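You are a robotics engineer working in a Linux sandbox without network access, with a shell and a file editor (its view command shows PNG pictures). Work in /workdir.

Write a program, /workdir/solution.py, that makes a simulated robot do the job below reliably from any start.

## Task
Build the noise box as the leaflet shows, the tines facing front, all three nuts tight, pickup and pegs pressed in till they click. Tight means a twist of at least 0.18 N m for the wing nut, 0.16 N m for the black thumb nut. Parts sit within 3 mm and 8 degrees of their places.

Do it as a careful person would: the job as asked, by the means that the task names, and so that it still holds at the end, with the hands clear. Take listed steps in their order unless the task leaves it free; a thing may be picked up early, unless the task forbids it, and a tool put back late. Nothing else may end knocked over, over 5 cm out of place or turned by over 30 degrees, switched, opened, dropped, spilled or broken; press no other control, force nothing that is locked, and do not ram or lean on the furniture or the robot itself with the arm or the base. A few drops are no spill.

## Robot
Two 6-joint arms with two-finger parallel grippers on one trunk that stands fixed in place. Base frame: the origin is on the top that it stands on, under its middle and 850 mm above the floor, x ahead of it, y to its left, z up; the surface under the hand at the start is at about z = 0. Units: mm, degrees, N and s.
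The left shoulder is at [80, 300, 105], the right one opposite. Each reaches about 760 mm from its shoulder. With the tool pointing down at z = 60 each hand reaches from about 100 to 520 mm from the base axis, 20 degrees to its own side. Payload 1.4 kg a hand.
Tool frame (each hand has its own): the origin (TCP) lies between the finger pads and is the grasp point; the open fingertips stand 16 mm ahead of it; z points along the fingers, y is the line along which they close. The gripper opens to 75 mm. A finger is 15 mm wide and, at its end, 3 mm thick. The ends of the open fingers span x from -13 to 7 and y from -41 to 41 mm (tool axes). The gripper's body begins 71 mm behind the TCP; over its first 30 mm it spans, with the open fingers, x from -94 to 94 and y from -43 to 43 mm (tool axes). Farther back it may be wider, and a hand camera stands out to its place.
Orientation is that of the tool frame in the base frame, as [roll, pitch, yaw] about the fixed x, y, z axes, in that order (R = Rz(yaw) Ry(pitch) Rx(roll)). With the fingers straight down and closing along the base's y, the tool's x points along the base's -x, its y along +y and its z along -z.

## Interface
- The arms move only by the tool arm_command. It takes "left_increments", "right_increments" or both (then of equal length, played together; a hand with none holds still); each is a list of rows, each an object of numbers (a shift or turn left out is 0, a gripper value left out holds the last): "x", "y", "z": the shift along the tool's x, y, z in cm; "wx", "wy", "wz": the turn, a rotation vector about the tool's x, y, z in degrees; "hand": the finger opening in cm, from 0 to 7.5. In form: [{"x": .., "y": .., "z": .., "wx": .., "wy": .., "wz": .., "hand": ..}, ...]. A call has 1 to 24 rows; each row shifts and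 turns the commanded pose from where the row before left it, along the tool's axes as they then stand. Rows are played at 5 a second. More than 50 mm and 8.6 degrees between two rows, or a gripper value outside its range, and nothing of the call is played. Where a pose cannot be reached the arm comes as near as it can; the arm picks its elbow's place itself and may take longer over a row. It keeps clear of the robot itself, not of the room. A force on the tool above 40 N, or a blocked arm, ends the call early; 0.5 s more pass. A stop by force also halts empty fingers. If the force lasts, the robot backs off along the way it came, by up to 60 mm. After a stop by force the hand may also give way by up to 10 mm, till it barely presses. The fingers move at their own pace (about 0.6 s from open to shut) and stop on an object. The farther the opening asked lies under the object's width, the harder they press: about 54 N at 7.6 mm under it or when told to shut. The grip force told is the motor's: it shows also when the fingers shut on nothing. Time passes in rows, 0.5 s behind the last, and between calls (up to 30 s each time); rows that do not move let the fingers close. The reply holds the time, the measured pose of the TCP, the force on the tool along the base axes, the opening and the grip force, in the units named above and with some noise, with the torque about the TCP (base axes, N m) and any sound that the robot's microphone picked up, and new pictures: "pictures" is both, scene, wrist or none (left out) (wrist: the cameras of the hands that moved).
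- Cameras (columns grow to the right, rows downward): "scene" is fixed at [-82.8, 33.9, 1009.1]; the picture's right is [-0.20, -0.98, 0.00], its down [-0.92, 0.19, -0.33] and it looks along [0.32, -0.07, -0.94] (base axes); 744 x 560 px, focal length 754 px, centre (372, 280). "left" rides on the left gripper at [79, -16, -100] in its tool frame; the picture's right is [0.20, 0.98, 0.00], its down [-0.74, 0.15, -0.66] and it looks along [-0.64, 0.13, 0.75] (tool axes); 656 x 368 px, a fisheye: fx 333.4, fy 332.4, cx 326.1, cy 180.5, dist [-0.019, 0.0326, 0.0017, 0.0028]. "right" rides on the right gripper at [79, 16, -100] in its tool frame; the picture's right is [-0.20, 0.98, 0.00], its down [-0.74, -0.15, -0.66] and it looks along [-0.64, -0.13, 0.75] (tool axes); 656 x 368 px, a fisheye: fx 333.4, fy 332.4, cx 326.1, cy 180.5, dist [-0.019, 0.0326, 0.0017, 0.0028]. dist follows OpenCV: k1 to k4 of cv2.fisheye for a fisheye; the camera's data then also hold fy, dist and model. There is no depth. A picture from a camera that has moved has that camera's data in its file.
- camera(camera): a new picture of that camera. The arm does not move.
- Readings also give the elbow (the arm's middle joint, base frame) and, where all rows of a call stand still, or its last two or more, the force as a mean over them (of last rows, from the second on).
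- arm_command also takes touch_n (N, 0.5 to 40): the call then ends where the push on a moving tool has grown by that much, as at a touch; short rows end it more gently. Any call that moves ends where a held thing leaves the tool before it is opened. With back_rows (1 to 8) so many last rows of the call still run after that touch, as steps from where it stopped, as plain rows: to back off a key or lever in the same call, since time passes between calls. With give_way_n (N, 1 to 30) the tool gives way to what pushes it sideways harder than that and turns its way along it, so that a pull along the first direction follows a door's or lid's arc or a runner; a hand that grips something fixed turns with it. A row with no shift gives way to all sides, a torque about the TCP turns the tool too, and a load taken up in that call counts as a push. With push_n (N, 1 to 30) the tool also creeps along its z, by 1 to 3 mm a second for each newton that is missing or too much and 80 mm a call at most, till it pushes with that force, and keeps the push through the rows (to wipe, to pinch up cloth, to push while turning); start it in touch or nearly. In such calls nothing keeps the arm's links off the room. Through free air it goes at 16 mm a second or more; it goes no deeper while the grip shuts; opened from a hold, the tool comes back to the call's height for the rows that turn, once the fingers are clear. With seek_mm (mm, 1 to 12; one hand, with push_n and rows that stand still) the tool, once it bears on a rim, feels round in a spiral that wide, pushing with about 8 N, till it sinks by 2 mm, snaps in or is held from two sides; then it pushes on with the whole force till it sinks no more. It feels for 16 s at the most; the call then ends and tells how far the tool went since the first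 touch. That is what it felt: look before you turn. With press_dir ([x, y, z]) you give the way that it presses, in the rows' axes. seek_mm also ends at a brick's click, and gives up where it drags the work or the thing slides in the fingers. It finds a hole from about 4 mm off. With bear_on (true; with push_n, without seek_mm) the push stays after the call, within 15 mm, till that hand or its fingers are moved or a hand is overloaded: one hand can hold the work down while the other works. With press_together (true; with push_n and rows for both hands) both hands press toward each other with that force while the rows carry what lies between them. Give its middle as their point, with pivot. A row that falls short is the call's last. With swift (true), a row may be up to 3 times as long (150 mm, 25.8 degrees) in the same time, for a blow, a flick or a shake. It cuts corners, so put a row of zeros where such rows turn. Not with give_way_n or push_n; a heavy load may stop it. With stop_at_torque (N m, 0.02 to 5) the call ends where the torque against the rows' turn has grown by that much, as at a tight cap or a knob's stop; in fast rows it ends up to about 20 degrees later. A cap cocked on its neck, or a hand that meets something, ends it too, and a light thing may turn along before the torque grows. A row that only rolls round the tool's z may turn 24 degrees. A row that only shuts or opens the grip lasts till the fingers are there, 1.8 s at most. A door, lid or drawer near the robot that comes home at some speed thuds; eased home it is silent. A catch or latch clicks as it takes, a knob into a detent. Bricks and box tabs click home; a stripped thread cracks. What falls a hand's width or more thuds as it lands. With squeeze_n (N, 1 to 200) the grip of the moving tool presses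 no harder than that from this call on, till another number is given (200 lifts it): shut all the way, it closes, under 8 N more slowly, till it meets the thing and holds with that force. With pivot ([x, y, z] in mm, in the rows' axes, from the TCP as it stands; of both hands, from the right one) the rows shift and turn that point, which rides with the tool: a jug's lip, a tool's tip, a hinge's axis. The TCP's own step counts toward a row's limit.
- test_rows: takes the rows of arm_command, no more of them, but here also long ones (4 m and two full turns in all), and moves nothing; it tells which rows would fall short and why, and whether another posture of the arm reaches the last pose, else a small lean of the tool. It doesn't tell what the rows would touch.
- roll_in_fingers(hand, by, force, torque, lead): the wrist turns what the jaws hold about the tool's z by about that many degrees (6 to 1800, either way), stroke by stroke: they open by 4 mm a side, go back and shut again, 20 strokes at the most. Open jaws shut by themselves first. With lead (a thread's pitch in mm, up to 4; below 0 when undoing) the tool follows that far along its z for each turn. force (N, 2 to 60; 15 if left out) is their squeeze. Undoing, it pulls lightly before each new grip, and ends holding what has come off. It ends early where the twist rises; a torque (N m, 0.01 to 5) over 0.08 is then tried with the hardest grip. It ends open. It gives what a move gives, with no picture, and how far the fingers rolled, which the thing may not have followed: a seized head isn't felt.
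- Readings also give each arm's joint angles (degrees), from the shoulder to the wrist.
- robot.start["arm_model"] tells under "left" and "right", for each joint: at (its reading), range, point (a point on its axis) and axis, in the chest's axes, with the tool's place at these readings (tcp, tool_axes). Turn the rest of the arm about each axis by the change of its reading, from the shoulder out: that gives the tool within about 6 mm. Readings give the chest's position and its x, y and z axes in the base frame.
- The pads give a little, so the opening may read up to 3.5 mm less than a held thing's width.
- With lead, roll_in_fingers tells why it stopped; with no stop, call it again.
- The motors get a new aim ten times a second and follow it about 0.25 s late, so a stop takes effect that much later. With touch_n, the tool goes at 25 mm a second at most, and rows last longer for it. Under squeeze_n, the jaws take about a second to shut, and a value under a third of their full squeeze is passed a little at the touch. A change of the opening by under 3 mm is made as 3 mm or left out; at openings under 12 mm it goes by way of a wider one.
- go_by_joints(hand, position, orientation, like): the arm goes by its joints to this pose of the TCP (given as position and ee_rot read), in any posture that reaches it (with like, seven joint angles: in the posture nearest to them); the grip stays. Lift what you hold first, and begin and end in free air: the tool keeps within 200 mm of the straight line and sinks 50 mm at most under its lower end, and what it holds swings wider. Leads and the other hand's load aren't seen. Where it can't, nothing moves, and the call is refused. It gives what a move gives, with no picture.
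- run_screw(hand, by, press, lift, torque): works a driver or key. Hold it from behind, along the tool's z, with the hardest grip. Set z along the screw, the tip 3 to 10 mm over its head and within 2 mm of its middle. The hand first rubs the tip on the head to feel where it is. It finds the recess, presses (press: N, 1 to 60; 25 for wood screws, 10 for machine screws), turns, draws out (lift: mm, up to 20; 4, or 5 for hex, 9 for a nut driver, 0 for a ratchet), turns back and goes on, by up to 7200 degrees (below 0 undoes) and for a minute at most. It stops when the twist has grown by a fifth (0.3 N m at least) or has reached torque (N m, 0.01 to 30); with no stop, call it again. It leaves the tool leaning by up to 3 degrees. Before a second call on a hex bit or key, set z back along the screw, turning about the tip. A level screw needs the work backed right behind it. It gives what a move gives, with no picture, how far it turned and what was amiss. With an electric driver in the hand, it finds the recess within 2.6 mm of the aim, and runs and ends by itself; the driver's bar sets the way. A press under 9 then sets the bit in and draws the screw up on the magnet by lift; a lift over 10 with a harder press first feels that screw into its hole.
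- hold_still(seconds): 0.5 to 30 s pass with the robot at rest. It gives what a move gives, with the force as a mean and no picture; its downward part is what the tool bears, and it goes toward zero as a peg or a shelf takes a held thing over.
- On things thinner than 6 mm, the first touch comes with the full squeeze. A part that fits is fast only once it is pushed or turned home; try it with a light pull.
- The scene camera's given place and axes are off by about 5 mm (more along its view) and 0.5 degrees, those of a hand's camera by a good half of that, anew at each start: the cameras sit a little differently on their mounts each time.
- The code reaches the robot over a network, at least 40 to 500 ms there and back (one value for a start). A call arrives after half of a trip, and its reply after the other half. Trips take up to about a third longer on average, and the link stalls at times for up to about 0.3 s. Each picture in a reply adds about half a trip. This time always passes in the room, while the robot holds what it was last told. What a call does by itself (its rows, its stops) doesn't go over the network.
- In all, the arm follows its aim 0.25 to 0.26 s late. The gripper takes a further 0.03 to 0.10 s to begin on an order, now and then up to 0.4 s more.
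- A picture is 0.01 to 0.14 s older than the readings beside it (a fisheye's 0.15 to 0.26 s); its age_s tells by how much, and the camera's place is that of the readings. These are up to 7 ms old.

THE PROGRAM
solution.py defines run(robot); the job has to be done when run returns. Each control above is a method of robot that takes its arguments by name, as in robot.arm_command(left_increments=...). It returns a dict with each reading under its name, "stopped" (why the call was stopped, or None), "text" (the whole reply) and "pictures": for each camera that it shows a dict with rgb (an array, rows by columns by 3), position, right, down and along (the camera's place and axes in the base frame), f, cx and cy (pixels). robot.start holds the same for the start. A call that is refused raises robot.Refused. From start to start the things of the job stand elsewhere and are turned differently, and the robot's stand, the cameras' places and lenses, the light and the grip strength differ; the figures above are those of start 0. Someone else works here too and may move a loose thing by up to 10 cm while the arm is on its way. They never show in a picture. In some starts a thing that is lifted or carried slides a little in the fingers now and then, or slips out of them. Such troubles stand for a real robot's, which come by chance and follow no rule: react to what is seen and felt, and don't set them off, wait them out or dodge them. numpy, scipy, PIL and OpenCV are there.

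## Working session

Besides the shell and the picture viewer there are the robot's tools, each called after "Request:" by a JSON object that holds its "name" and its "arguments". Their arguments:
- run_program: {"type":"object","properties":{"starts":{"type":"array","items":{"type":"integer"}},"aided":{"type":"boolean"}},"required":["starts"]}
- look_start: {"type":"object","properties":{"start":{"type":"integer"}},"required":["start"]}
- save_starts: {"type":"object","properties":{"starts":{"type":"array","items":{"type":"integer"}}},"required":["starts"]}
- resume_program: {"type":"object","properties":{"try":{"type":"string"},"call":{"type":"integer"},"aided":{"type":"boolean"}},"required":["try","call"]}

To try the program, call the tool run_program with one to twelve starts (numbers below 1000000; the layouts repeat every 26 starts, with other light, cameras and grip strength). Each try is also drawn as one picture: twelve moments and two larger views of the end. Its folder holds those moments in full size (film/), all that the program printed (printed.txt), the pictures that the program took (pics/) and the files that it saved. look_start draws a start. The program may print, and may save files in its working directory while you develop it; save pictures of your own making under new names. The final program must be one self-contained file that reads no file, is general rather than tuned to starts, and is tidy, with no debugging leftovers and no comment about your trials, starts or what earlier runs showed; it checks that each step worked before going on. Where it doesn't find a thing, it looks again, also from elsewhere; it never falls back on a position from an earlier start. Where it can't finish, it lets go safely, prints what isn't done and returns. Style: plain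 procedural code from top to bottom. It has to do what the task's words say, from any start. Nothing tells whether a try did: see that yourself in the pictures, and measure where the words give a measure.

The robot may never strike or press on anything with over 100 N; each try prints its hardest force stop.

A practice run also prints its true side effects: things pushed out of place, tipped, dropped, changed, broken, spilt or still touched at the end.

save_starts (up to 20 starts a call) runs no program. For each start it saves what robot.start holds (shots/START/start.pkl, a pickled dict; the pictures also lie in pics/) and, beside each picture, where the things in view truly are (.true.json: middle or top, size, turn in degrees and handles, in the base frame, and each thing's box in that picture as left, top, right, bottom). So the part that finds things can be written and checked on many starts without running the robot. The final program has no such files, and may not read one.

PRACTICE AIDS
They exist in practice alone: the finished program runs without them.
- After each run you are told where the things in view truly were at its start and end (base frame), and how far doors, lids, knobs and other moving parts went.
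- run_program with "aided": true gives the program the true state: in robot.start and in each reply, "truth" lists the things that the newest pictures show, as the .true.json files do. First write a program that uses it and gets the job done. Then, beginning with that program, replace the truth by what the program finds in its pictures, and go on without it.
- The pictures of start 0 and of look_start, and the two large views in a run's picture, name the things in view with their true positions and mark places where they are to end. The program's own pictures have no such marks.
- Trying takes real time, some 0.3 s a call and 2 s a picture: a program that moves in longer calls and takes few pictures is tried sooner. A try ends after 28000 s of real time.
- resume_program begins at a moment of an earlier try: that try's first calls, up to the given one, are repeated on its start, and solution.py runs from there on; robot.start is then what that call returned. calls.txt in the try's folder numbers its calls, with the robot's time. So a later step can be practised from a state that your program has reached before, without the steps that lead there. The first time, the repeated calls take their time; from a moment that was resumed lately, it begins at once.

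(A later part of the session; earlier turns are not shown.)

```bash
cd /workdir; ls -R runs/004_start0; cut -c1-260 runs/004_start0/printed.txt | grep -v "^\[{'name" | head -130; head -5 runs/004_start0/calls.txt
```

```text
runs/004_start0:
calls.txt
film
film.png
pics
printed.txt
solution.py

runs/004_start0/film:
00_0s.png
01_6s.png
02_11s.png
03_22s.png
04_28s.png
05_33s.png
06_39s.png
07_44s.png
08_50s.png
09_61s.png
10_68s.png
11_70s.png

runs/004_start0/pics:
000_left.json
000_left.png
000_right.json
000_right.png
000_scene.json
000_scene.png
063_left.json
063_left.png
063_right.json
063_right.png
065_left.json
065_left.png
065_right.json
065_right.png
066_left.json
066_left.png
066_right.json
066_right.png
067_left.json
067_left.png
067_right.json
067_right.png
069_left.json
069_left.png
069_right.json
069_right.png
/workdir/runs/004_start0 ['stopped', 'text', 'time_s', 'left_position', 'left_ee_rot', 'left_wrist_force', 'left_wrist_torque', 'left_opening', 'left_finger_force', 'left_joint angles', 'left_elbow', 'right_position', 'right_ee_rot', 'right_wrist_force', 'righ
start 0.0 [398.9, 292.3, 115.4] [-178.8, 0.0, -179.6] [-0.4, -0.6, -0.9] 75.1 [0.6, 24.9, 0.0, 76.4, 78.7, 88.8, 1.0] None
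zero 1.0 [399.0, 292.0, 115.4] [-178.8, 0.0, -179.6] [-0.2, 1.0, -0.4] 75.1 [0.6, 24.9, 0.0, 76.4, 78.7, 88.8, 1.0] None
zero 2.1 [399.0, 292.0, 115.4] [-178.8, 0.0, -179.6] [0.1, 0.4, 0.6] 75.1 [0.6, 24.9, 0.0, 76.4, 78.7, 88.8, 1.0] None
zero 3.2 [398.9, 292.0, 115.4] [-178.8, 0.0, -179.6] [-0.3, -0.4, 0.4] 75.1 [0.6, 24.9, 0.0, 76.4, 78.7, 88.8, 1.0] None
time_s: 3.2
left_position: [398.9, 292.0, 115.4]
left_ee_rot: [-178.8, 0.0, -179.6]
left_wrist_force: [-0.3, -0.4, 0.4]
left_mean force: [0.12, -0.1, 0.12]
left_wrist_torque: [0.02, 0.03, -0.02]
left_opening: 75.1
left_finger_force: 0.1
left_joint angles: [0.6, 24.9, 0.0, 76.4, 78.7, 88.8, 1.0]
left_elbow: [190.9, 299.1, 344.9]
right_position: [398.6, -292.5, 122.3]
right_ee_rot: [178.9, -0.6, 179.5]
right_wrist_force: [-0.3, -0.2, 0.1]
right_mean force: [0.04, 0.38, 0.17]
right_wrist_torque: [0.0, -0.05, -0.02]
right_opening: 75.1
right_finger_force: 0.0
right_joint angles: [0.6, 25.6, 0.0, 73.9, 81.1, 88.9, 1.1]
right_elbow: [194.0, -299.1, 343.0]
left joints allow a turn about the tool's z of: [120.0, -120.0]
chest position: [-0.1, -0.0, 104.9]
chest axes: [[1.0, 0.0, 0.0], [0.0, 1.0, 0.0], [0.0, 0.0, 1.0]]
['stopped', 'text', 'time_s', 'left_position', 'left_ee_rot', 'left_wrist_force', 'left_mean force', 'left_wrist_torque', 'left_opening', 'left_finger_force', 'left_joint angles', 'left_elbow', 'right_position', 'right_ee_rot', 'right_wrist_force', 'right_mean
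{'z': -2} 4.3 [401.4, 292.6, 130.1] [-178.7, 0.7, -179.6] [-1.2, -0.2, -0.6] 75.1 [0.5, 24.9, 0.0, 72.8, 81.5, 88.8, 1.0] None
  hold 5.7 [398.8, 292.4, 130.5] [-178.8, 0.1, -179.6] [-1.5, -0.3, -1.6] 75.1 [0.5, 24.9, 0.0, 72.8, 82.1, 88.8, 0.9] None
{'z': 2} 6.8 [393.8, 292.3, 118.3] [-178.8, -1.2, -179.6] [1.2, -0.6, 0.5] 75.1 [0.6, 24.9, 0.0, 76.0, 80.3, 88.8, 1.0] None
  hold 8.3 [396.4, 292.4, 117.4] [-178.8, -0.6, -179.6] [1.8, -1.4, 1.2] 75.1 [0.6, 24.8, 0.0, 76.1, 79.7, 88.8, 1.0] None
{'x': 3} 9.4 [366.1, 293.2, 112.3] [-178.8, -2.3, -179.6] [3.1, -0.2, 1.0] 75.1 [0.5, 19.4, 0.0, 85.2, 77.8, 88.8, 0.9] None
  hold 10.8 [368.3, 293.1, 112.7] [-178.8, -1.5, -179.6] [3.0, -0.2, 1.4] 75.1 [0.5, 19.1, 0.0, 85.3, 77.1, 88.8, 0.9] None
{'x': 3} 11.9 [337.7, 292.4, 115.1] [-178.8, -1.6, -179.7] [1.7, 0.1, 1.1] 75.1 [0.7, 12.3, 0.0, 93.5, 75.8, 88.8, 1.0] None
  hold 13.3 [338.2, 292.6, 113.8] [-178.8, -1.4, -179.7] [1.8, -0.3, 0.9] 75.1 [0.7, 12.2, 0.0, 93.8, 75.3, 88.8, 1.0] None
{'x': -3} 14.5 [365.0, 292.5, 115.7] [-178.8, 0.2, -179.6] [-1.9, -0.7, -1.2] 75.1 [0.6, 16.7, 0.0, 87.4, 75.6, 88.8, 1.0] None
  hold 15.9 [365.2, 292.5, 115.8] [-178.8, 0.2, -179.6] [-2.7, 0.2, -2.1] 75.1 [0.6, 16.8, 0.0, 87.4, 75.7, 88.8, 1.0] None
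{'x': -3} 17.0 [400.2, 292.2, 116.1] [-178.7, 1.5, -179.6] [-3.3, 0.4, -1.5] 75.1 [0.6, 23.6, 0.0, 77.7, 77.1, 88.8, 1.0] None
  hold 18.5 [397.8, 292.1, 116.8] [-178.7, 0.9, -179.6] [-2.1, -0.5, -0.6] 75.1 [0.6, 23.7, 0.0, 77.6, 77.8, 88.8, 1.0] None
x1 19.6 [397.9, 292.1, 116.9] [-178.7, 0.9, -179.6] [-2.9, -0.6, -1.3] 75.1 [0.6, 23.7, 0.0, 77.6, 77.8, 88.8, 1.0] None
x1 20.7 [398.1, 292.0, 116.9] [-178.7, 1.0, -179.6] [-1.6, 0.3, -0.1] 75.1 [0.6, 23.7, 0.0, 77.6, 77.8, 88.8, 1.0] None
x1 22.0 [398.1, 292.1, 116.9] [-178.7, 1.0, -179.6] [-0.8, -0.4, -1.1] 75.1 [0.6, 23.7, 0.0, 77.6, 77.7, 88.8, 1.0] None
x1 23.1 [398.2, 292.2, 117.0] [-178.7, 1.0, -179.6] [0.0, -0.4, 0.0] 75.1 [0.6, 23.7, 0.0, 77.6, 77.7, 88.8, 1.0] None
x1 24.2 [398.3, 292.0, 116.9] [-178.7, 1.1, -179.6] [0.6, 0.3, 0.1] 75.1 [0.6, 23.6, 0.0, 77.6, 77.7, 88.8, 1.0] None
x1 25.4 [398.1, 292.0, 116.9] [-178.7, 1.0, -179.6] [1.3, 0.1, 1.3] 75.1 [0.6, 23.6, 0.0, 77.7, 77.7, 88.8, 1.0] None
x-1 26.5 [398.0, 291.9, 116.8] [-178.7, 1.0, -179.7] [0.3, 0.3, 0.0] 75.1 [0.6, 23.6, 0.0, 77.7, 77.7, 88.8, 1.0] None
x-1 27.6 [398.0, 292.2, 116.8] [-178.7, 1.0, -179.6] [-0.5, 0.0, -0.6] 75.1 [0.6, 23.6, 0.0, 77.7, 77.7, 88.8, 1.0] None
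x-1 28.7 [398.0, 292.3, 116.7] [-178.7, 1.0, -179.6] [0.1, -0.1, 0.1] 75.1 [0.6, 23.6, 0.0, 77.7, 77.7, 88.8, 1.0] None
x-1 29.9 [398.0, 292.3, 116.7] [-178.7, 1.0, -179.6] [-0.9, -0.6, -0.5] 75.1 [0.6, 23.7, 0.0, 77.6, 77.7, 88.8, 1.0] None
x-1 31.0 [398.0, 292.1, 116.7] [-178.7, 0.9, -179.6] [-0.9, 0.5, 0.2] 75.1 [0.6, 23.7, 0.0, 77.6, 77.7, 88.8, 1.0] None
x-1 32.1 [397.9, 292.0, 116.7] [-178.7, 0.9, -179.6] [-1.4, -0.4, -1.8] 75.1 [0.6, 23.7, 0.0, 77.6, 77.8, 88.8, 1.0] None
y1 33.2 [398.0, 292.4, 116.8] [-178.7, 0.9, -179.6] [-2.7, -0.2, -0.3] 75.1 [0.5, 23.7, 0.0, 77.5, 77.8, 88.8, 1.0] None
y1 34.3 [398.2, 293.0, 116.9] [-178.7, 0.9, -179.5] [-2.5, 0.0, -0.2] 75.1 [0.5, 23.7, 0.0, 77.5, 77.8, 88.8, 0.9] None
y1 35.5 [398.3, 293.1, 117.0] [-178.7, 0.9, -179.5] [-2.3, -0.3, -1.0] 75.1 [0.4, 23.7, 0.0, 77.5, 77.8, 88.8, 0.9] None
y1 36.6 [398.4, 293.3, 117.0] [-178.8, 0.9, -179.5] [-2.5, -0.5, -0.7] 75.1 [0.4, 23.7, 0.0, 77.5, 77.8, 88.8, 0.9] None
y1 37.7 [398.5, 294.5, 117.0] [-178.8, 0.9, -179.3] [-2.5, -0.3, -0.6] 75.1 [0.2, 23.8, 0.0, 77.4, 77.8, 88.8, 0.9] None
y1 38.8 [398.6, 295.5, 117.0] [-178.8, 1.0, -179.3] [-1.9, -0.3, -1.1] 75.1 [0.1, 23.8, 0.0, 77.4, 77.8, 88.8, 0.8] None
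y-1 39.9 [398.7, 295.5, 117.0] [-178.8, 1.0, -179.3] [-1.7, -0.4, -0.2] 75.1 [0.1, 23.8, 0.0, 77.4, 77.8, 88.8, 0.8] None
y-1 41.1 [398.6, 295.4, 117.1] [-178.8, 0.9, -179.3] [-2.8, 0.2, -1.1] 75.1 [0.1, 23.8, 0.0, 77.4, 77.9, 88.8, 0.8] None
y-1 42.2 [398.8, 294.9, 117.0] [-178.8, 1.0, -179.4] [-1.8, 0.6, -0.6] 75.1 [0.2, 23.8, 0.0, 77.3, 77.8, 88.8, 0.8] None
y-1 43.4 [398.9, 294.6, 117.0] [-178.8, 1.0, -179.4] [-2.8, 1.3, -1.9] 75.1 [0.2, 23.8, 0.0, 77.3, 77.8, 88.8, 0.8] None
y-1 44.5 [398.8, 294.0, 117.1] [-178.7, 1.0, -179.5] [-2.9, -0.4, -0.8] 75.1 [0.3, 23.8, 0.0, 77.3, 77.9, 88.8, 0.8] None
y-1 45.6 [398.9, 293.6, 117.2] [-178.7, 1.0, -179.5] [-2.5, 0.0, -2.1] 75.1 [0.4, 23.8, 0.0, 77.3, 77.9, 88.8, 0.8] None
z1 46.7 [399.2, 293.7, 117.1] [-178.7, 1.1, -179.5] [-1.7, 0.3, -1.1] 75.1 [0.4, 23.8, 0.0, 77.3, 77.8, 88.8, 0.8] None
z1 47.8 [399.2, 293.6, 117.1] [-178.7, 1.1, -179.5] [-1.3, -0.4, 0.0] 75.1 [0.4, 23.8, 0.0, 77.3, 77.8, 88.8, 0.8] None
z1 49.0 [399.3, 293.4, 117.0] [-178.7, 1.1, -179.6] [-0.3, -0.3, -0.1] 75.1 [0.4, 23.8, 0.0, 77.3, 77.7, 88.8, 0.8] None
z1 50.0 [399.3, 293.3, 116.9] [-178.7, 1.1, -179.6] [-0.5, 0.0, 0.4] 75.1 [0.4, 23.8, 0.0, 77.3, 77.7, 88.8, 0.8] None
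z1 51.2 [399.3, 293.3, 116.8] [-178.7, 1.1, -179.6] [-0.4, 0.3, 0.2] 75.1 [0.4, 23.8, 0.0, 77.3, 77.7, 88.8, 0.8] None
z1 52.4 [399.3, 293.4, 116.6] [-178.7, 1.1, -179.6] [-0.5, 0.4, 0.8] 75.1 [0.4, 23.9, 0.0, 77.3, 77.7, 88.8, 0.8] None
z-1 53.5 [399.3, 293.5, 116.8] [-178.7, 1.1, -179.6] [-0.8, 0.6, 1.2] 75.1 [0.4, 23.9, 0.0, 77.3, 77.7, 88.8, 0.8] None
z-1 54.6 [399.2, 293.4, 116.8] [-178.7, 1.0, -179.6] [-0.7, -0.5, -0.1] 75.1 [0.4, 23.9, 0.0, 77.3, 77.7, 88.8, 0.8] None
z-1 55.7 [399.2, 293.4, 116.8] [-178.7, 1.0, -179.6] [0.2, 0.5, -0.4] 75.1 [0.4, 23.9, 0.0, 77.3, 77.7, 88.8, 0.8] None
z-1 56.9 [399.1, 293.4, 116.8] [-178.7, 1.0, -179.6] [0.7, 0.9, -0.1] 75.1 [0.4, 23.9, 0.0, 77.3, 77.7, 88.8, 0.8] None
z-1 58.0 [399.1, 293.4, 116.8] [-178.7, 1.0, -179.6] [-1.3, 0.0, -0.4] 75.1 [0.4, 23.9, 0.0, 77.3, 77.8, 88.8, 0.8] None
z-1 59.1 [399.0, 293.2, 116.9] [-178.7, 0.9, -179.6] [-1.3, 0.6, -1.0] 75.1 [0.4, 23.9, 0.0, 77.3, 77.8, 88.8, 0.8] None
{'stopped': None, 'text': 'left hand would fall short: row 1 (row 1: joint 4 at its end (1 is at the shoulder); short by 62.0 mm and 0.0 degrees; no clear posture reaches the last pose from here; it does with the tool turned by [0.0, -15.0, 0.0] degrees about 
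hand 61.2 [399.1, 293.1, 116.9] [-178.7, 1.0, -179.6] [-1.9, 0.7, 0.1] 75.1 [0.5, 23.9, 0.0, 77.2, 77.8, 88.8, 0.8] None
hand 63.4 [399.2, 293.1, 117.0] [-178.8, 1.0, -179.6] [-1.8, 1.1, -0.6] 50.0 [0.5, 24.0, 0.0, 77.2, 77.9, 88.8, 0.8] None
hand 65.5 [399.3, 293.0, 117.0] [-178.8, 1.0, -179.6] [-1.1, 0.1, -0.3] 30.1 [0.5, 24.0, 0.0, 77.2, 77.8, 88.8, 0.8] None
hand 67.6 [399.4, 293.0, 117.0] [-178.8, 1.0, -179.6] [-1.0, 0.6, 0.2] 14.9 [0.5, 24.0, 0.0, 77.2, 77.8, 88.8, 0.8] None
hand 69.8 [399.3, 293.0, 116.7] [-178.8, 1.0, -179.7] [-0.9, 0.1, -0.8] 0.0 [0.5, 24.0, 0.0, 77.1, 77.9, 88.8, 0.8] None
time_s: 69.8
left_position: [399.3, 293.0, 116.7]
left_ee_rot: [-178.8, 1.0, -179.7]
left_wrist_force: [-0.9, 0.1, -0.8]
left_mean force: [-1.42, 0.21, -0.61]
left_wrist_torque: [-0.02, -0.01, -0.01]
left_opening: 0.0
left_finger_force: 41.7
left_joint angles: [0.5, 24.0, 0.0, 77.1, 77.9, 88.8, 0.8]
left_elbow: [187.0, 299.0, 346.0]
right_position: [398.6, -292.6, 122.2]
right_ee_rot: [178.9, -0.6, 179.5]
right_wrist_force: [0.1, -0.7, -0.3]
right_mean force: [-0.12, -0.07, 0.05]
right_wrist_torque: [0.01, -0.02, -0.01]
right_opening: 0.0
right_finger_force: 41.4
right_joint angles: [0.6, 25.6, 0.0, 73.9, 81.1, 88.9, 1.1]
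right_elbow: [194.0, -299.1, 343.0]
left joints allow a turn about the tool's z of: [120.0, -120.0]
right joints allow a turn about the tool's z of: [120.0, -120.0]
chest position: [-0.1, -0.0, 104.9]
chest axes: [[1.0, 0.0, 0.0], [0.0, 1.0, 0.0], [0.0, 0.0, 1.0]]
matmul 0.15321612358093262 2
1 1.0 s arm_command
2 2.1 s arm_command
3 3.2 s arm_command
4 4.3 s arm_command
5 5.7 s hold_still
```

```bash
cd /workdir; python3 -c "
import cv2,numpy as np
p='runs/004_start0/pics/'
cv2.imwrite('v/a.png',np.vstack([np.hstack([cv2.imread(p+f'{n}_{s}.png') for n in ('065','067','069')]) for s in ('left','right')]))
"; grep "would fall short" runs/004_start0/printed.txt | cut -c1-900; head -1 runs/004_start0/printed.txt
```

```text
{'stopped': None, 'text': 'left hand would fall short: row 1 (row 1: joint 4 at its end (1 is at the shoulder); short by 62.0 mm and 0.0 degrees; no clear posture reaches the last pose from here; it does with the tool turned by [0.0, -15.0, 0.0] degrees about the base axes)', 'left hand would fall short': 'row 1 (row 1: joint 4 at its end (1 is at the shoulder); short by 62.0 mm and 0.0 degrees; no clear posture reaches the last pose from here; it does with the tool turned by [0.0, -15.0, 0.0] degrees about the base axes)', 'truth': [{'name': 'noise box body', 'centre': [208.0, -22.0, 55.0], 'size': [260.0, 160.0, 110.0], 'yaw': -92.0, 'tilt': 0, 'foot_top_z': [0.0, 110.0]}, {'name': 'walnut bridge', 'centre': [323.0, -348.0, 5.0], 'size': [88.0, 20.0, 10.0], 'yaw': -50.0, 'tilt': 0, 'foot_top_z': [0.0, 10.0]}, {'name': 'tine comb', 'centre': [361.0, 123.0, 5.0], 'size': [88.0, 66.0, 9.0
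/workdir/runs/004_start0 ['stopped', 'text', 'time_s', 'left_position', 'left_ee_rot', 'left_wrist_force', 'left_wrist_torque', 'left_opening', 'left_finger_force', 'left_joint angles', 'left_elbow', 'right_position', 'right_ee_rot', 'right_wrist_force', 'right_wrist_torque', 'right_opening', 'right_finger_force', 'right_joint angles', 'right_elbow', 'chest position', 'chest axes', 'truth', 'pictures', 'arm_model'] ['Refused', 'start']
```

View /workdir/v/a.png

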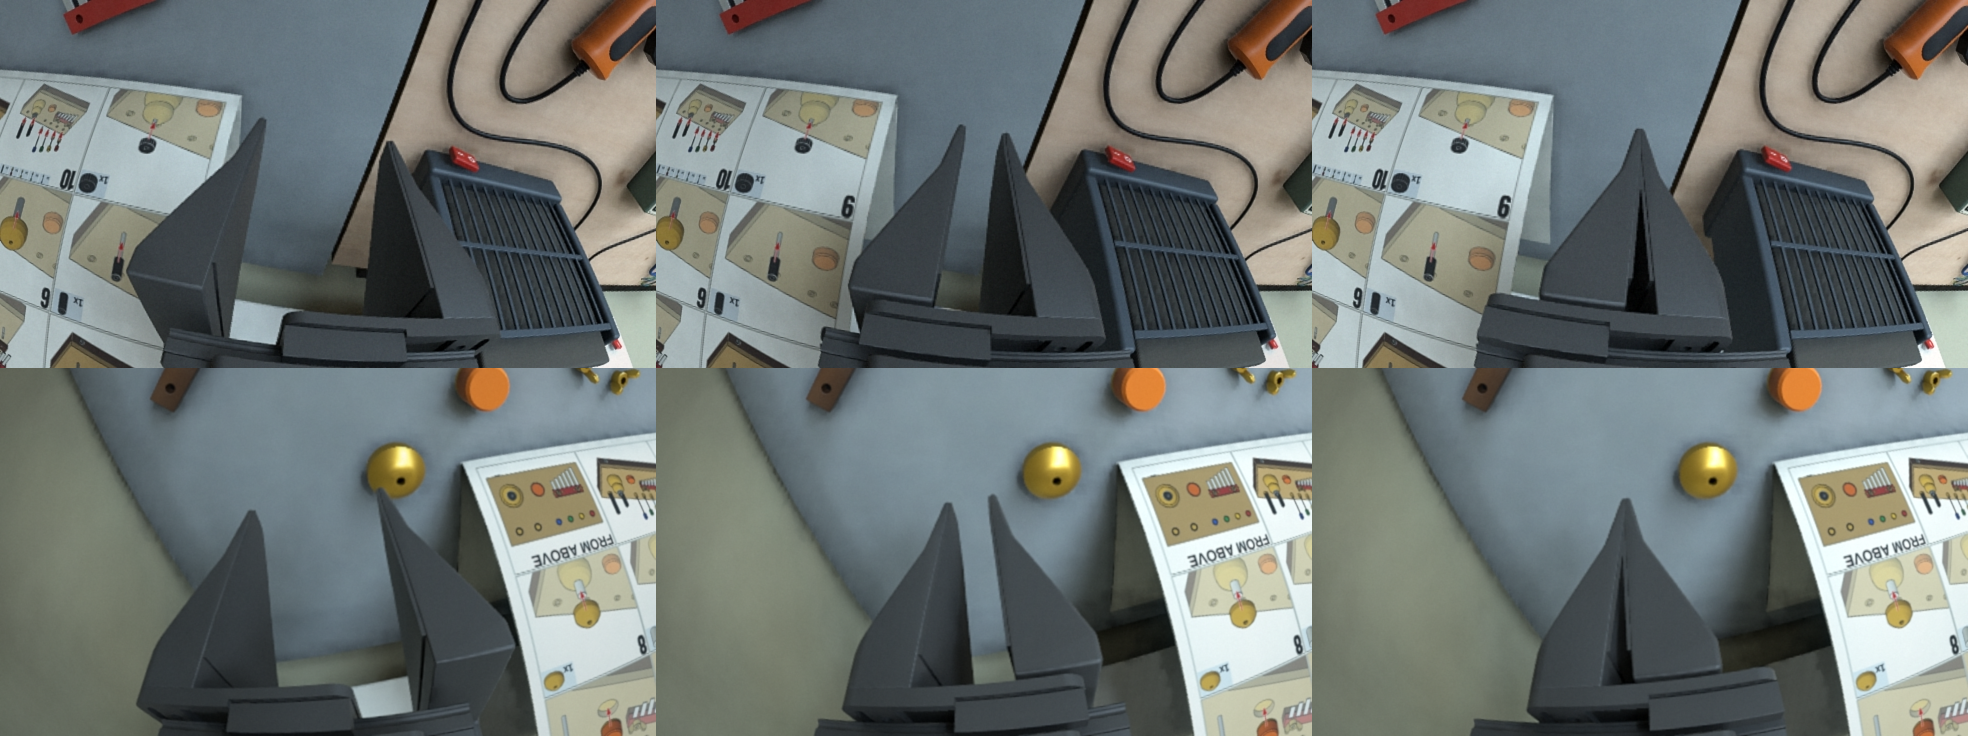

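View /workdir/runs/004_start0/film.png

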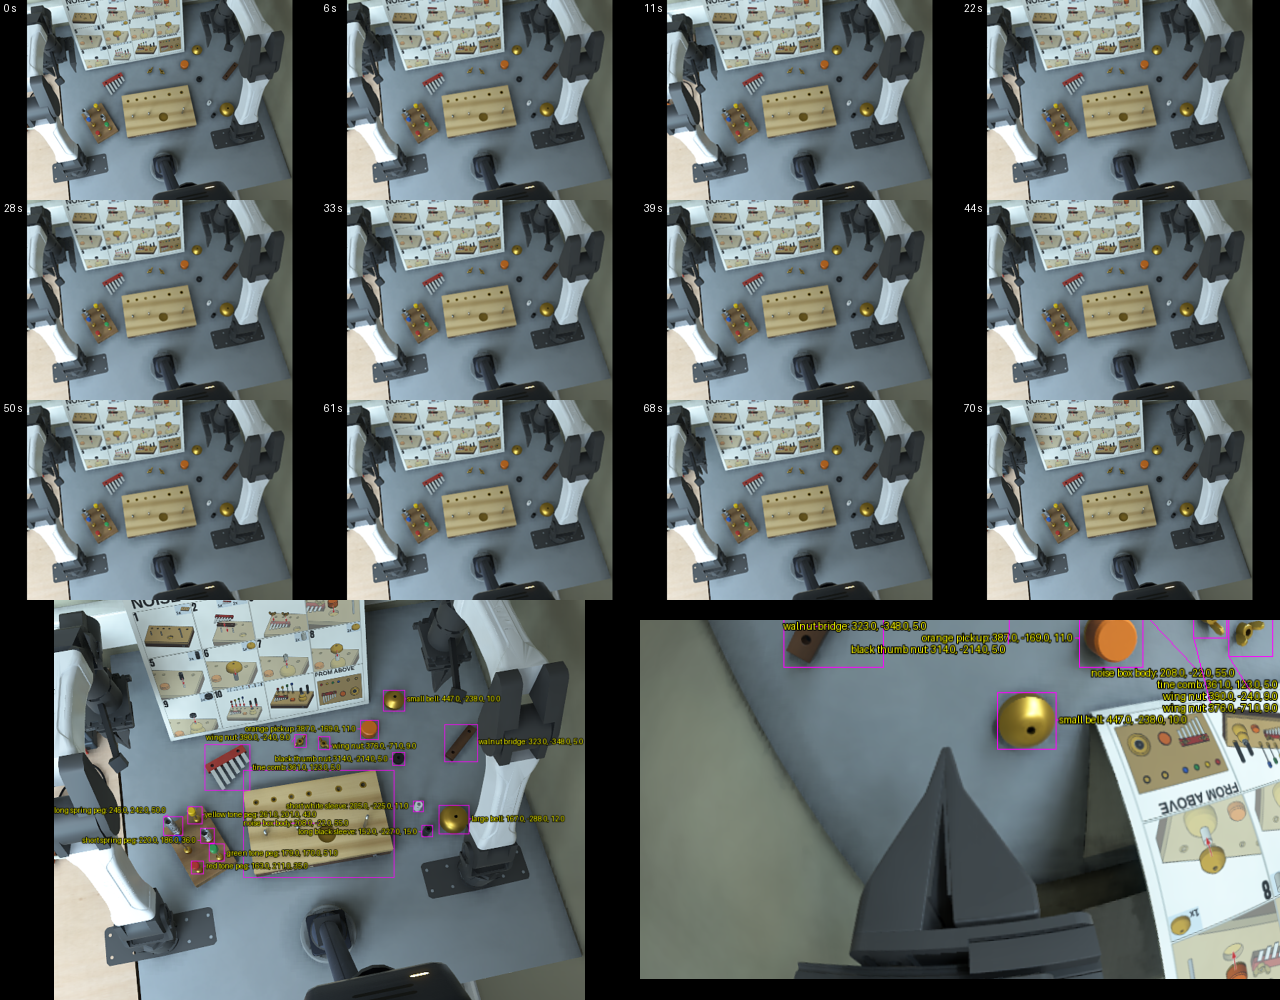

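```bash
mkdir -p /workdir/dev; cd /workdir/dev; cat > kin.py <<'EOF'
import numpy as np
from scipy.spatial.transform import Rotation as Rot
SIDE = {'left': 1.0, 'right': -1.0}
def rx(a):
    c, s = np.cos(np.radians(a)), np.sin(np.radians(a)); return np.array([[1, 0, 0], [0, c, -s], [0, s, c]])
def ry(a):
    c, s = np.cos(np.radians(a)), np.sin(np.radians(a)); return np.array([[c, 0, s], [0, 1, 0], [-s, 0, c]])
def rz(a):
    c, s = np.cos(np.radians(a)), np.sin(np.radians(a)); return np.array([[c, -s, 0], [s, c, 0], [0, 0, 1]])
def pose(R=np.eye(3), p=(0, 0, 0)):
    T = np.eye(4); T[:3, :3] = R; T[:3, 3] = p; return T
def inv(T):
    return pose(T[:3, :3].T, -T[:3, :3].T @ T[:3, 3])
def rotvec(R):
    return Rot.from_matrix(R).as_rotvec(degrees=True)
def from_rotvec(v):
    return Rot.from_rotvec(v, degrees=True).as_matrix()
def read_pose(r, h):
    return pose(Rot.from_euler('xyz', r[h + '_ee_rot'], degrees=True).as_matrix(), r[h + '_position'])
def read_q(r, h):
    return np.array(r[h + '_joint angles'])[[0, 1, 3, 4, 5, 6]]
GEO = np.array([20., 105., 264., 245., 60., 74., 44., 166.2, 60., 300.])
def frames(h, q, g=GEO):
    s = SIDE[h]
    T0 = pose(rz(-s * q[0]), (g[8], g[9] * s, 0))
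    T1 = T0 @ pose(ry(q[1]), (g[0], 0, g[1]))
    T2 = T1 @ pose(ry(q[2] - 90), (0, 0, g[2]))
    T3 = T2 @ pose(ry(q[3] - 90), (g[3], 0, g[4]))
    T4 = T3 @ pose(rx(s * (q[4] - 90)), (0, 0, -g[5]))
    T5 = T4 @ pose(rz(s * q[5]))
    return [T0, T1, T2, T3, T4, T5, T5 @ pose(ry(180), (-g[6], 0, -g[7]))]
def fk(h, q, g=GEO):
    return frames(h, q, g)[-1]
AXES = {h: [(2, -s), (1, 1), (1, 1), (1, 1), (0, s), (2, s)] for h, s in SIDE.items()}
def jac(h, q):
    F = frames(h, q); J = np.zeros((6, 6))
    for i, (k, s) in enumerate(AXES[h]):
        a = F[i][:3, k] * s
        J[:3, i] = np.radians(np.cross(a, F[6][:3, 3] - F[i][:3, 3])); J[3:, i] = a
    return F[6], J
LO = np.array([-148, -88, 2, -88, 2, -118.]); HI = np.array([173, 118, 175, 88, 178, 118.])
def ik(h, T, q0):
    q = np.array(q0, float)
    for _ in range(40):
        F, J = jac(h, q)
        e = np.r_[T[:3, 3] - F[:3, 3], rotvec(T[:3, :3] @ F[:3, :3].T)]
        if np.abs(e).max() < 1e-3:
            return q
        d = np.linalg.solve(J.T @ J + 1e-4 * np.eye(6), J.T @ e)
        q = q + d * min(1, 20 / np.abs(d).max())
    return None
EOF
python3 -c "
from kin import *
import pickle
np.set_printoptions(precision=2,suppress=True)
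for s in range(6):
  d=pickle.load(open(f'../shots/{s}/start.pkl','rb'))
  for h in SIDE:
    m=d['arm_model'][h]; q=np.array(m['at'])[[0,1,3,4,5,6]]
    T=fk(h,q); print(h,T[:3,3]-np.array(m['tcp'])-[0,0,105], rotvec(T[:3,:3]@np.array(m['tool_axes'])), rotvec(T[:3,:3]@read_pose(d,h)[:3,:3].T), T[:3,3]-read_pose(d,h)[:3,3])
    p=d['pictures'][h]; C=pose(np.array([p['right'],p['down'],p['along']]).T,p['position']); X=inv(T)@C
    if s<2: print(X)
"
```

```text
left [-0.02  0.04  0.08] [ 0.   -0.    0.01] [-0.01  0.02 -0.  ] [ 0.08  0.14 -0.02]
[[   0.2    -0.74   -0.64   79.11]
 [   0.98    0.15    0.13  -15.73]
 [  -0.     -0.66    0.75 -101.29]
 [   0.      0.      0.      1.  ]]
right [0.05 0.02 0.09] [ 0.   -0.01  0.01] [ 0.03  0.04 -0.01] [0.25 0.02 0.09]
[[  -0.2    -0.74   -0.64   79.8 ]
 [   0.98   -0.15   -0.13   15.78]
 [  -0.     -0.66    0.75 -100.06]
 [   0.      0.      0.      1.  ]]
left [-0.03  0.04  0.01] [ 0. -0.  0.] [-0.03 -0.03 -0.04] [-0.03  0.14 -0.29]
[[   0.2    -0.74   -0.64   79.43]
 [   0.98    0.15    0.13  -16.78]
 [   0.     -0.66    0.75 -101.12]
 [   0.      0.      0.      1.  ]]
right [-0.06 -0.06  0.07] [-0.  0. -0.] [0.   0.01 0.02] [-0.06 -0.16  0.07]
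[[ -0.2   -0.74  -0.64  78.33]
 [  0.98  -0.15  -0.13  15.38]
 [  0.    -0.66   0.75 -99.9 ]
 [  0.     0.     0.     1.  ]]
left [ 0.   -0.04  0.1 ] [-0. -0. -0.] [-0.05  0.02 -0.05] [ 0.1  -0.04  0.1 ]
right [0.02 0.02 0.05] [-0.   -0.    0.01] [-0.04 -0.    0.04] [0.12 0.22 0.25]
left [-0.    0.05  0.06] [-0.  0.  0.] [ 0.02 -0.03 -0.02] [-0.   -0.05  0.06]
right [-0.03 -0.06  0.01] [-0. -0.  0.] [-0.    0.01  0.  ] [-0.33 -0.06  0.01]
left [-0.05 -0.    0.03] [ 0.   -0.    0.01] [ 0.01 -0.   -0.  ] [-0.05  0.1   0.13]
right [0.05 0.05 0.09] [0. 0. 0.] [-0.01 -0.   -0.03] [ 0.05 -0.05 -0.01]
left [ 0.04 -0.03  0.13] [-0.   -0.01 -0.  ] [-0.01 -0.05  0.03] [0.24 0.17 0.03]
right [ 0.06 -0.03  0.11] [ 0.   -0.01  0.  ] [0.01 0.03 0.05] [0.06 0.07 0.11]
```

```bash
cd /workdir; df -h . /tmp; du -sh runs/004_start0; cat > dev/base.py <<'EOF'
import sys, pickle, numpy as np
from kin import *
np.set_printoptions(precision=2, suppress=True, linewidth=200)
def tool(p, head=0, tilt=0, side=0):
    return pose(rz(head) @ ry(-tilt) @ rx(side) @ ry(180), p)
def azim(h, p):
    return np.degrees(np.arctan2(p[1] - 300 * SIDE[h], p[0] - 60))
class Bot:
    def __init__(s, robot):
        s.robot = robot; s.r = robot.start; s.log = []
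        s.cmd = {h: read_pose(s.r, h) for h in SIDE}
        s.keep('start', s.r)
    def keep(s, tag, r):
        s.r = r
        d = {k: v for k, v in r.items() if k != 'pictures'}
        d['pictures'] = {c: {k: v for k, v in p.items() if k != 'rgb'} for c, p in (r.get('pictures') or {}).items()}
        d['tag'] = tag; d['cmd'] = {h: T.copy() for h, T in s.cmd.items()}
        s.log.append(d); return r
    def save(s):
        pickle.dump(s.log, open('log.pkl', 'wb'))
    def rows(s, h, T, step=35, turn=7):
        A = s.cmd[h]; v = rotvec(A[:3, :3].T @ T[:3, :3]); d = T[:3, 3] - A[:3, 3]
        n = int(max(1, np.ceil(np.linalg.norm(d) / step), np.ceil(np.linalg.norm(v) / turn)))
        out = []; P = A
        for i in range(1, n + 1):
            Q = pose(A[:3, :3] @ from_rotvec(v * i / n), A[:3, 3] + d * i / n)
            D = inv(P) @ Q; w = rotvec(D[:3, :3]); P = Q
            out.append(dict(zip(('x', 'y', 'z', 'wx', 'wy', 'wz'), map(float, np.r_[D[:3, 3] / 10, w]))))
        return out
    def move(s, h, T, wait=3, hand=None, tag='move', step=35, turn=7, **kw):
        rows = s.rows(h, T, step, turn) + [{'x': 0}] * wait
        if hand is not None: rows[0] = dict(rows[0], hand=hand / 10)
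        s.cmd[h] = T.copy()
        while rows:
            part, rows = rows[:24], rows[24:]
            k = dict(kw)
            if rows: k.pop('pictures', None)
            r = s.keep(tag, s.robot.arm_command(**{h + '_increments': part}, **k))
            if r['stopped']: print('STOPPED', r['stopped']); break
        return r
    def joints(s, h, T):
        r = s.robot.go_by_joints(hand=h, position=list(map(float, T[:3, 3])), orientation=list(map(float, Rot.from_matrix(T[:3, :3]).as_euler('xyz', degrees=True))))
        s.cmd[h] = T.copy(); return s.keep('joints', r)
    def pic(s, c, tag='pic'):
        return s.keep(tag, s.robot.camera(camera=c))
    def err(s, h):
        q = read_q(s.r, h); qc = ik(h, s.cmd[h], q)
        return None if qc is None else q - qc
EOF
cat > solution.py <<'EOF'
import sys; sys.path.insert(0, '/workdir/dev')
from base import *
def run(robot):
    b = Bot(robot)
    for h in SIDE:
        r = b.joints(h, tool((380, 290 * SIDE[h], 150), 0, 10)); print(r['text']); print(b.err(h))
    def look(h, tgt, dist, elev, dhead=0):
        # camera looks at tgt from dist, tool tilt gives the elevation
        head = azim(h, tgt) + dhead
        T = tool((0, 0, 0), head, elev)
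        ray = T[:3, :3] @ np.array([-0.40, 0.13 * SIDE[h], 0.907])
        cam = np.array(tgt) - ray * dist
        T[:3, 3] = cam - T[:3, :3] @ np.array([79, -16 * SIDE[h], -100])
        q = ik(h, T, read_q(b.r, h))
        ok = q is not None and (q > LO).all() and (q < HI).all()
        print(h, tgt, T[:3, 3], q, ok)
        if ok:
            b.move(h, T, wait=5); b.pic(h); print('   ', b.r['time_s'], b.err(h))
    L, R = 'left', 'right'
    b.move(L, tool((330, 200, 150), -20, 10))
    look(L, (361, 123, 5), 260, 10); look(L, (361, 123, 5), 170, 0); look(L, (361, 123, 5), 170, 0, 50)
    look(L, (390, -24, 5), 170, 10); 
    b.move(L, tool((300, 80, 150), -40, 10))
    look(L, (208, -22, 30), 270, 15); look(L, (208, -22, 30), 270, 15, 40); look(L, (208, -22, 30), 270, 15, -30)
    look(L, (208, 40, 30), 200, 0); look(L, (260, 40, 30), 190, 0, 60); look(L, (208, 40, 30), 230, 35, 30)
    b.move(L, tool((240, 140, 160), -40, 10))
    look(L, (210, 210, 40), 260, 10); look(L, (210, 210, 40), 260, 20, 40); look(L, (210, 210, 40), 260, 20, -40)
    b.move(L, tool((300, 300, 170), 0, 10))
    b.move(R, tool((330, -250, 150), 10, 10))
    look(R, (323, -348, 5), 180, 0); look(R, (447, -238, 10), 180, 5); look(R, (387, -169, 10), 180, 0); look(R, (376, -71, 5), 170, 5)
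    look(R, (314, -214, 5), 170, 0); look(R, (205, -225, 10), 190, 0); look(R, (152, -227, 10), 190, 0); look(R, (167, -288, 10), 190, 0)
    b.move(R, tool((200, -200, 160), 40, 10))
    look(R, (208, -22, 30), 290, 15); look(R, (208, -22, 30), 290, 15, -40); look(R, (208, -22, 30), 290, 15, 30); look(R, (208, -100, 50), 260, 20, -20)
    b.save()
EOF
```

```text
Filesystem      Size  Used Avail Use% Mounted on
/dev/vda        252G  1.5G   80G   2% /
/dev/vda        252G  1.5G   80G   2% /
8.4M	runs/004_start0
```

Request:
{"name": "run_program", "arguments": {"starts": [0]}}

```text
start 0: the program crashed; ended at 8 s after 5 calls; force stops 0; side effects: none; picture: runs/005_start0/film.png
truly, at the start (base frame, mm): noise box body middle [208.0, -22.0, 55.0], turned -92.0 degrees; walnut bridge middle [323.0, -348.0, 5.0], turned -50.0 degrees; tine comb middle [361.0, 123.0, 5.0], turned -69.0 degrees; long black sleeve middle [152.0, -227.0, 15.0], turned -116.0 degrees; large bell middle [167.0, -288.0, 12.0], turned -103.0 degrees; short white sleeve middle [205.0, -225.0, 11.0], turned -102.0 degrees; small bell middle [447.0, -238.0, 10.0], turned -80.0 degrees; wing nut middle [390.0, -24.0, 9.0], turned -53.0 degrees; wing nut middle [376.0, -71.0, 9.0], turned 29.0 degrees; orange pickup middle [387.0, -169.0, 11.0], turned -111.0 degrees; black thumb nut middle [314.0, -214.0, 5.0], turned -69.0 degrees; short spring peg middle [220.0, 186.0, 36.0], turned -69.0 degrees; long spring peg middle [245.0, 242.0, 50.0], turned -69.0 degrees; red tone peg middle [163.0, 211.0, 35.0], turned -69.0 degrees; yellow tone peg middle [261.0, 201.0, 43.0], turned -69.0 degrees; green tone peg middle [179.0, 170.0, 51.0], turned -69.0 degrees
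truly, at the end (base frame, mm): noise box body middle [208.0, -22.0, 55.0], turned -92.0 degrees; walnut bridge middle [323.0, -348.0, 5.0], turned -50.0 degrees; tine comb middle [361.0, 123.0, 5.0], turned -69.0 degrees; long black sleeve middle [152.0, -227.0, 15.0], turned -116.0 degrees; large bell middle [167.0, -288.0, 12.0], turned -103.0 degrees; short white sleeve middle [205.0, -225.0, 11.0], turned -102.0 degrees; small bell middle [447.0, -238.0, 10.0], turned -80.0 degrees; wing nut middle [390.0, -24.0, 9.0], turned -53.0 degrees; wing nut middle [376.0, -71.0, 9.0], turned 29.0 degrees; orange pickup middle [387.0, -169.0, 11.0], turned -111.0 degrees; black thumb nut middle [314.0, -214.0, 5.0], turned -69.0 degrees; short spring peg middle [220.0, 186.0, 36.0], turned -69.0 degrees; long spring peg middle [245.0, 242.0, 50.0], turned -69.0 degrees; red tone peg middle [163.0, 211.0, 35.0], turned -69.0 degrees; yellow tone peg middle [261.0, 201.0, 43.0], turned -69.0 degrees; green tone peg middle [179.0, 170.0, 51.0], turned -69.0 degrees
time_s: 1.1
left_position: [377.8, 289.3, 154.5]
left_ee_rot: [-178.9, 9.0, 179.8]
left_wrist_force: [1.6, -0.5, 1.8]
left_wrist_torque: [0.01, 0.04, -0.05]
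left_opening: 75.1
left_finger_force: 0.1
left_joint angles: [1.3, 11.8, 0.0, 84.0, 75.2, 89.1, 1.1]
left_elbow: [134.0, 297.9, 362.9]
right_position: [398.6, -292.5, 122.3]
right_ee_rot: [178.9, -0.6, 179.5]
right_wrist_force: [0.4, -0.3, -0.3]
right_wrist_torque: [0.03, 0.0, 0.02]
right_opening: 75.1
right_finger_force: 0.1
right_joint angles: [0.6, 25.6, 0.0, 73.9, 81.1, 88.9, 1.1]
right_elbow: [194.0, -299.1, 343.0]
chest position: [-0.1, -0.0, 104.9]
chest axes: [[1.0, 0.0, 0.0], [0.0, 1.0, 0.0], [0.0, 0.0, 1.0]]
[-0.41  0.58 -1.66  2.07 -1.2  -0.59]
time_s: 2.4
left_position: [378.7, 289.4, 151.8]
left_ee_rot: [-179.0, 9.2, 179.8]
left_wrist_force: [1.4, 0.6, 1.5]
left_wrist_torque: [0.0, 0.07, -0.04]
left_opening: 75.1
left_finger_force: 0.1
left_joint angles: [1.3, 11.8, 0.0, 84.6, 74.4, 89.1, 1.1]
left_elbow: [134.0, 297.9, 362.9]
right_position: [376.9, -290.1, 154.2]
right_ee_rot: [179.1, 9.0, 180.0]
right_wrist_force: [2.0, -0.1, 1.8]
right_wrist_torque: [0.04, 0.04, 0.06]
right_opening: 75.1
right_finger_force: 0.1
right_joint angles: [1.3, 11.5, 0.0, 84.3, 75.1, 89.3, 1.2]
right_elbow: [132.9, -298.1, 364.0]
chest position: [-0.1, -0.0, 104.9]
chest axes: [[1.0, 0.0, 0.0], [0.0, 1.0, 0.0], [0.0, 0.0, 1.0]]
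[-0.41  0.28 -1.36  1.97 -1.   -0.49]
left (361, 123, 5) [310.42 132.09 134.42] [33.69  6.77 94.38 68.86 90.56  3.18] True
Traceback (most recent call last):
  File "solution.py", line 21, in run
    look(L, (361, 123, 5), 260, 10); look(L, (361, 123, 5), 170, 0); look(L, (361, 123, 5), 170, 0, 50)
    ~~~~^^^^^^^^^^^^^^^^^^^^^^^^^^^
  File "solution.py", line 18, in look
    b.move(h, T, wait=5); b.pic(h); print('   ', b.r['time_s'], b.err(h))
                                                 ~~~^^^^^^^^^^
KeyError: 'time_s'
```

```bash
cd /workdir; python3 - <<'EOF'
s=open('dev/base.py').read()
s=s.replace("return s.keep(tag, s.robot.camera(camera=c))","r = s.robot.camera(camera=c)\n        m = dict(s.r); m.update(r); s.keep(tag, m)\n        s.n = getattr(s, 'n', 0) + 1\n        import cv2; name = f'p{s.n:03d}_{c}.png'; cv2.imwrite(name, r['pictures'][c]['rgb'][:, :, ::-1]); s.log[-1]['file'] = name\n        return r['pictures'][c]")
open('dev/base.py','w').write(s)
EOF
```

```text
(no output)
```

Request:
{"name": "run_program", "arguments": {"starts": [0], "aided": true}}

```text
start 0: the program ran to its end; ended at 109 s after 58 calls; force stops 0; side effects: none; picture: runs/006_start0/film.png
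truly, at the start (base frame, mm): noise box body middle [208.0, -22.0, 55.0], turned -92.0 degrees; walnut bridge middle [323.0, -348.0, 5.0], turned -50.0 degrees; tine comb middle [361.0, 123.0, 5.0], turned -69.0 degrees; long black sleeve middle [152.0, -227.0, 15.0], turned -116.0 degrees; large bell middle [167.0, -288.0, 12.0], turned -103.0 degrees; short white sleeve middle [205.0, -225.0, 11.0], turned -102.0 degrees; small bell middle [447.0, -238.0, 10.0], turned -80.0 degrees; wing nut middle [390.0, -24.0, 9.0], turned -53.0 degrees; wing nut middle [376.0, -71.0, 9.0], turned 29.0 degrees; orange pickup middle [387.0, -169.0, 11.0], turned -111.0 degrees; black thumb nut middle [314.0, -214.0, 5.0], turned -69.0 degrees; short spring peg middle [220.0, 186.0, 36.0], turned -69.0 degrees; long spring peg middle [245.0, 242.0, 50.0], turned -69.0 degrees; red tone peg middle [163.0, 211.0, 35.0], turned -69.0 degrees; yellow tone peg middle [261.0, 201.0, 43.0], turned -69.0 degrees; green tone peg middle [179.0, 170.0, 51.0], turned -69.0 degrees
truly, at the end (base frame, mm): noise box body middle [208.0, -22.0, 55.0], turned -92.0 degrees; walnut bridge middle [323.0, -348.0, 5.0], turned -50.0 degrees; tine comb middle [361.0, 123.0, 5.0], turned -69.0 degrees; long black sleeve middle [152.0, -227.0, 15.0], turned -116.0 degrees; large bell middle [167.0, -288.0, 12.0], turned -103.0 degrees; short white sleeve middle [205.0, -225.0, 11.0], turned -102.0 degrees; small bell middle [447.0, -238.0, 10.0], turned -80.0 degrees; wing nut middle [390.0, -24.0, 9.0], turned -53.0 degrees; wing nut middle [376.0, -71.0, 9.0], turned 29.0 degrees; orange pickup middle [387.0, -169.0, 11.0], turned -111.0 degrees; black thumb nut middle [314.0, -214.0,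 5.0], turned -69.0 degrees; short spring peg middle [220.0, 186.0, 36.0], turned -69.0 degrees; long spring peg middle [245.0, 242.0, 50.0], turned -69.0 degrees; red tone peg middle [163.0, 211.0, 35.0], turned -69.0 degrees; yellow tone peg middle [261.0, 201.0, 43.0], turned -69.0 degrees; green tone peg middle [179.0, 170.0, 51.0], turned -69.0 degrees
 111.4 ] [62.02 15.42 90.13 74.45 90.    1.67] True
    36.9 [ 0.48 -1.12  1.47 -1.15 -0.9  -0.77]
left (260, 40, 30) [264.12  31.77 102.33] [46.65 19.68 86.59 73.73 90.   54.22] True
    41.5 [ 0.25 -1.18  1.21 -0.43 -0.8  -0.72]
left (208, 40, 30) [138.03  64.86 111.51] [ 82.54 -20.92 127.11  50.58 116.95  46.55] True
    45.6 [-0.44  0.42 -0.71  1.22 -1.45  0.25]
left (210, 210, 40) [159.51 219.54 169.42] [ 38.15 -29.51 115.05  84.54  91.24   7.08] True
    51.3 [ 1.35  0.21 -0.75 -1.04  0.06  0.72]
left (210, 210, 40) [143.72 181.44 159.08] [ 60.52 -30.14 117.69  85.2  108.69  68.36] True
    55.0 [-0.12 -0.36 -0.89 -1.1  -1.19 -0.96]
left (210, 210, 40) [170.36 270.31 159.08] [  8.13 -37.74 120.71  87.59  72.28 -61.36] True
    60.0 [ 0.17 -0.26  0.69 -1.09  1.12  0.76]
right (323, -348, 5) [ 331.21 -341.98   68.26] [ -9.01  11.43 104.99  63.57  90.     1.33] True
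    68.9 [ 0.31 -1.13 -0.39  0.53 -0.2   0.07]
right (447, -238, 10) [ 447.27 -230.46   73.63] [10.1  33.13 72.75 69.12 90.09  1.  ] True
    72.5 [-0.4  -1.03  0.95 -0.82 -0.59  0.2 ]
right (387, -169, 10) [ 390.75 -159.53   73.26] [22.88 29.98 78.38 71.64 90.    1.05] True
    75.6 [ 0.12  1.62 -0.38 -1.14 -0.6   0.05]
right (376, -71, 5) [377.47 -62.4   59.94] [36.75 34.1  74.33 66.57 90.07  0.82] True
    78.8 [-0.05 -1.5   1.27  1.13 -0.87  0.18]
right (314, -214, 5) [ 322.46 -204.69   59.19] [ 19.79  12.91 105.31  61.79  90.     1.08] True
    82.4 [ 0.31  1.49 -0.71  0.71 -0.5   0.32]
right (205, -225, 10) [ 203.67 -215.89   82.33] [ 29.72 -12.83 125.69  67.14  90.     2.37] True
    85.8 [-0.22  0.43 -0.69 -1.04 -0.7  -0.47]
right (152, -227, 10) [ 148.94 -218.32   82.33] [ 41.46 -23.77 133.01  70.76  90.     3.03] True
    88.7 [-0.76  0.17 -0.71 -0.86 -0.9  -1.13]
right (167, -288, 10) [ 169.01 -279.02   82.33] [  9.62 -26.21 134.36  71.84  90.     3.22] True
    90.7 [26.48  1.61 -1.66 -1.34 -0.7  -0.92]
right (208, -22, 30) [152.22 -80.6  177.9 ] [ 67.21 -10.34 101.13  74.27  91.36   5.06] True
    96.8 [24.49 -0.06  0.87  0.83 -1.36 -1.96]
right (208, -22, 30) [127.61 -31.03 177.9 ] [ 75.98  -0.19  91.61  79.63 102.09  53.06] True
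    99.1 [ 21.32  -4.81   5.39  -4.53  -4.99 -22.16]
right (208, -22, 30) [ 188.99 -100.63  177.9 ] [ 57.03  -9.72 100.45  76.89  81.47 -34.02] True
    103.7 [ 20.77   4.42  -3.45   2.41  -2.67 -20.58]
right (208, -100, 50) [ 139.85 -123.76  169.08] [ 68.24 -23.36 112.46  74.25 101.24  33.09] True
    108.0 [ 11.76   1.66  -1.16  -3.05 -10.34 -29.19]
```

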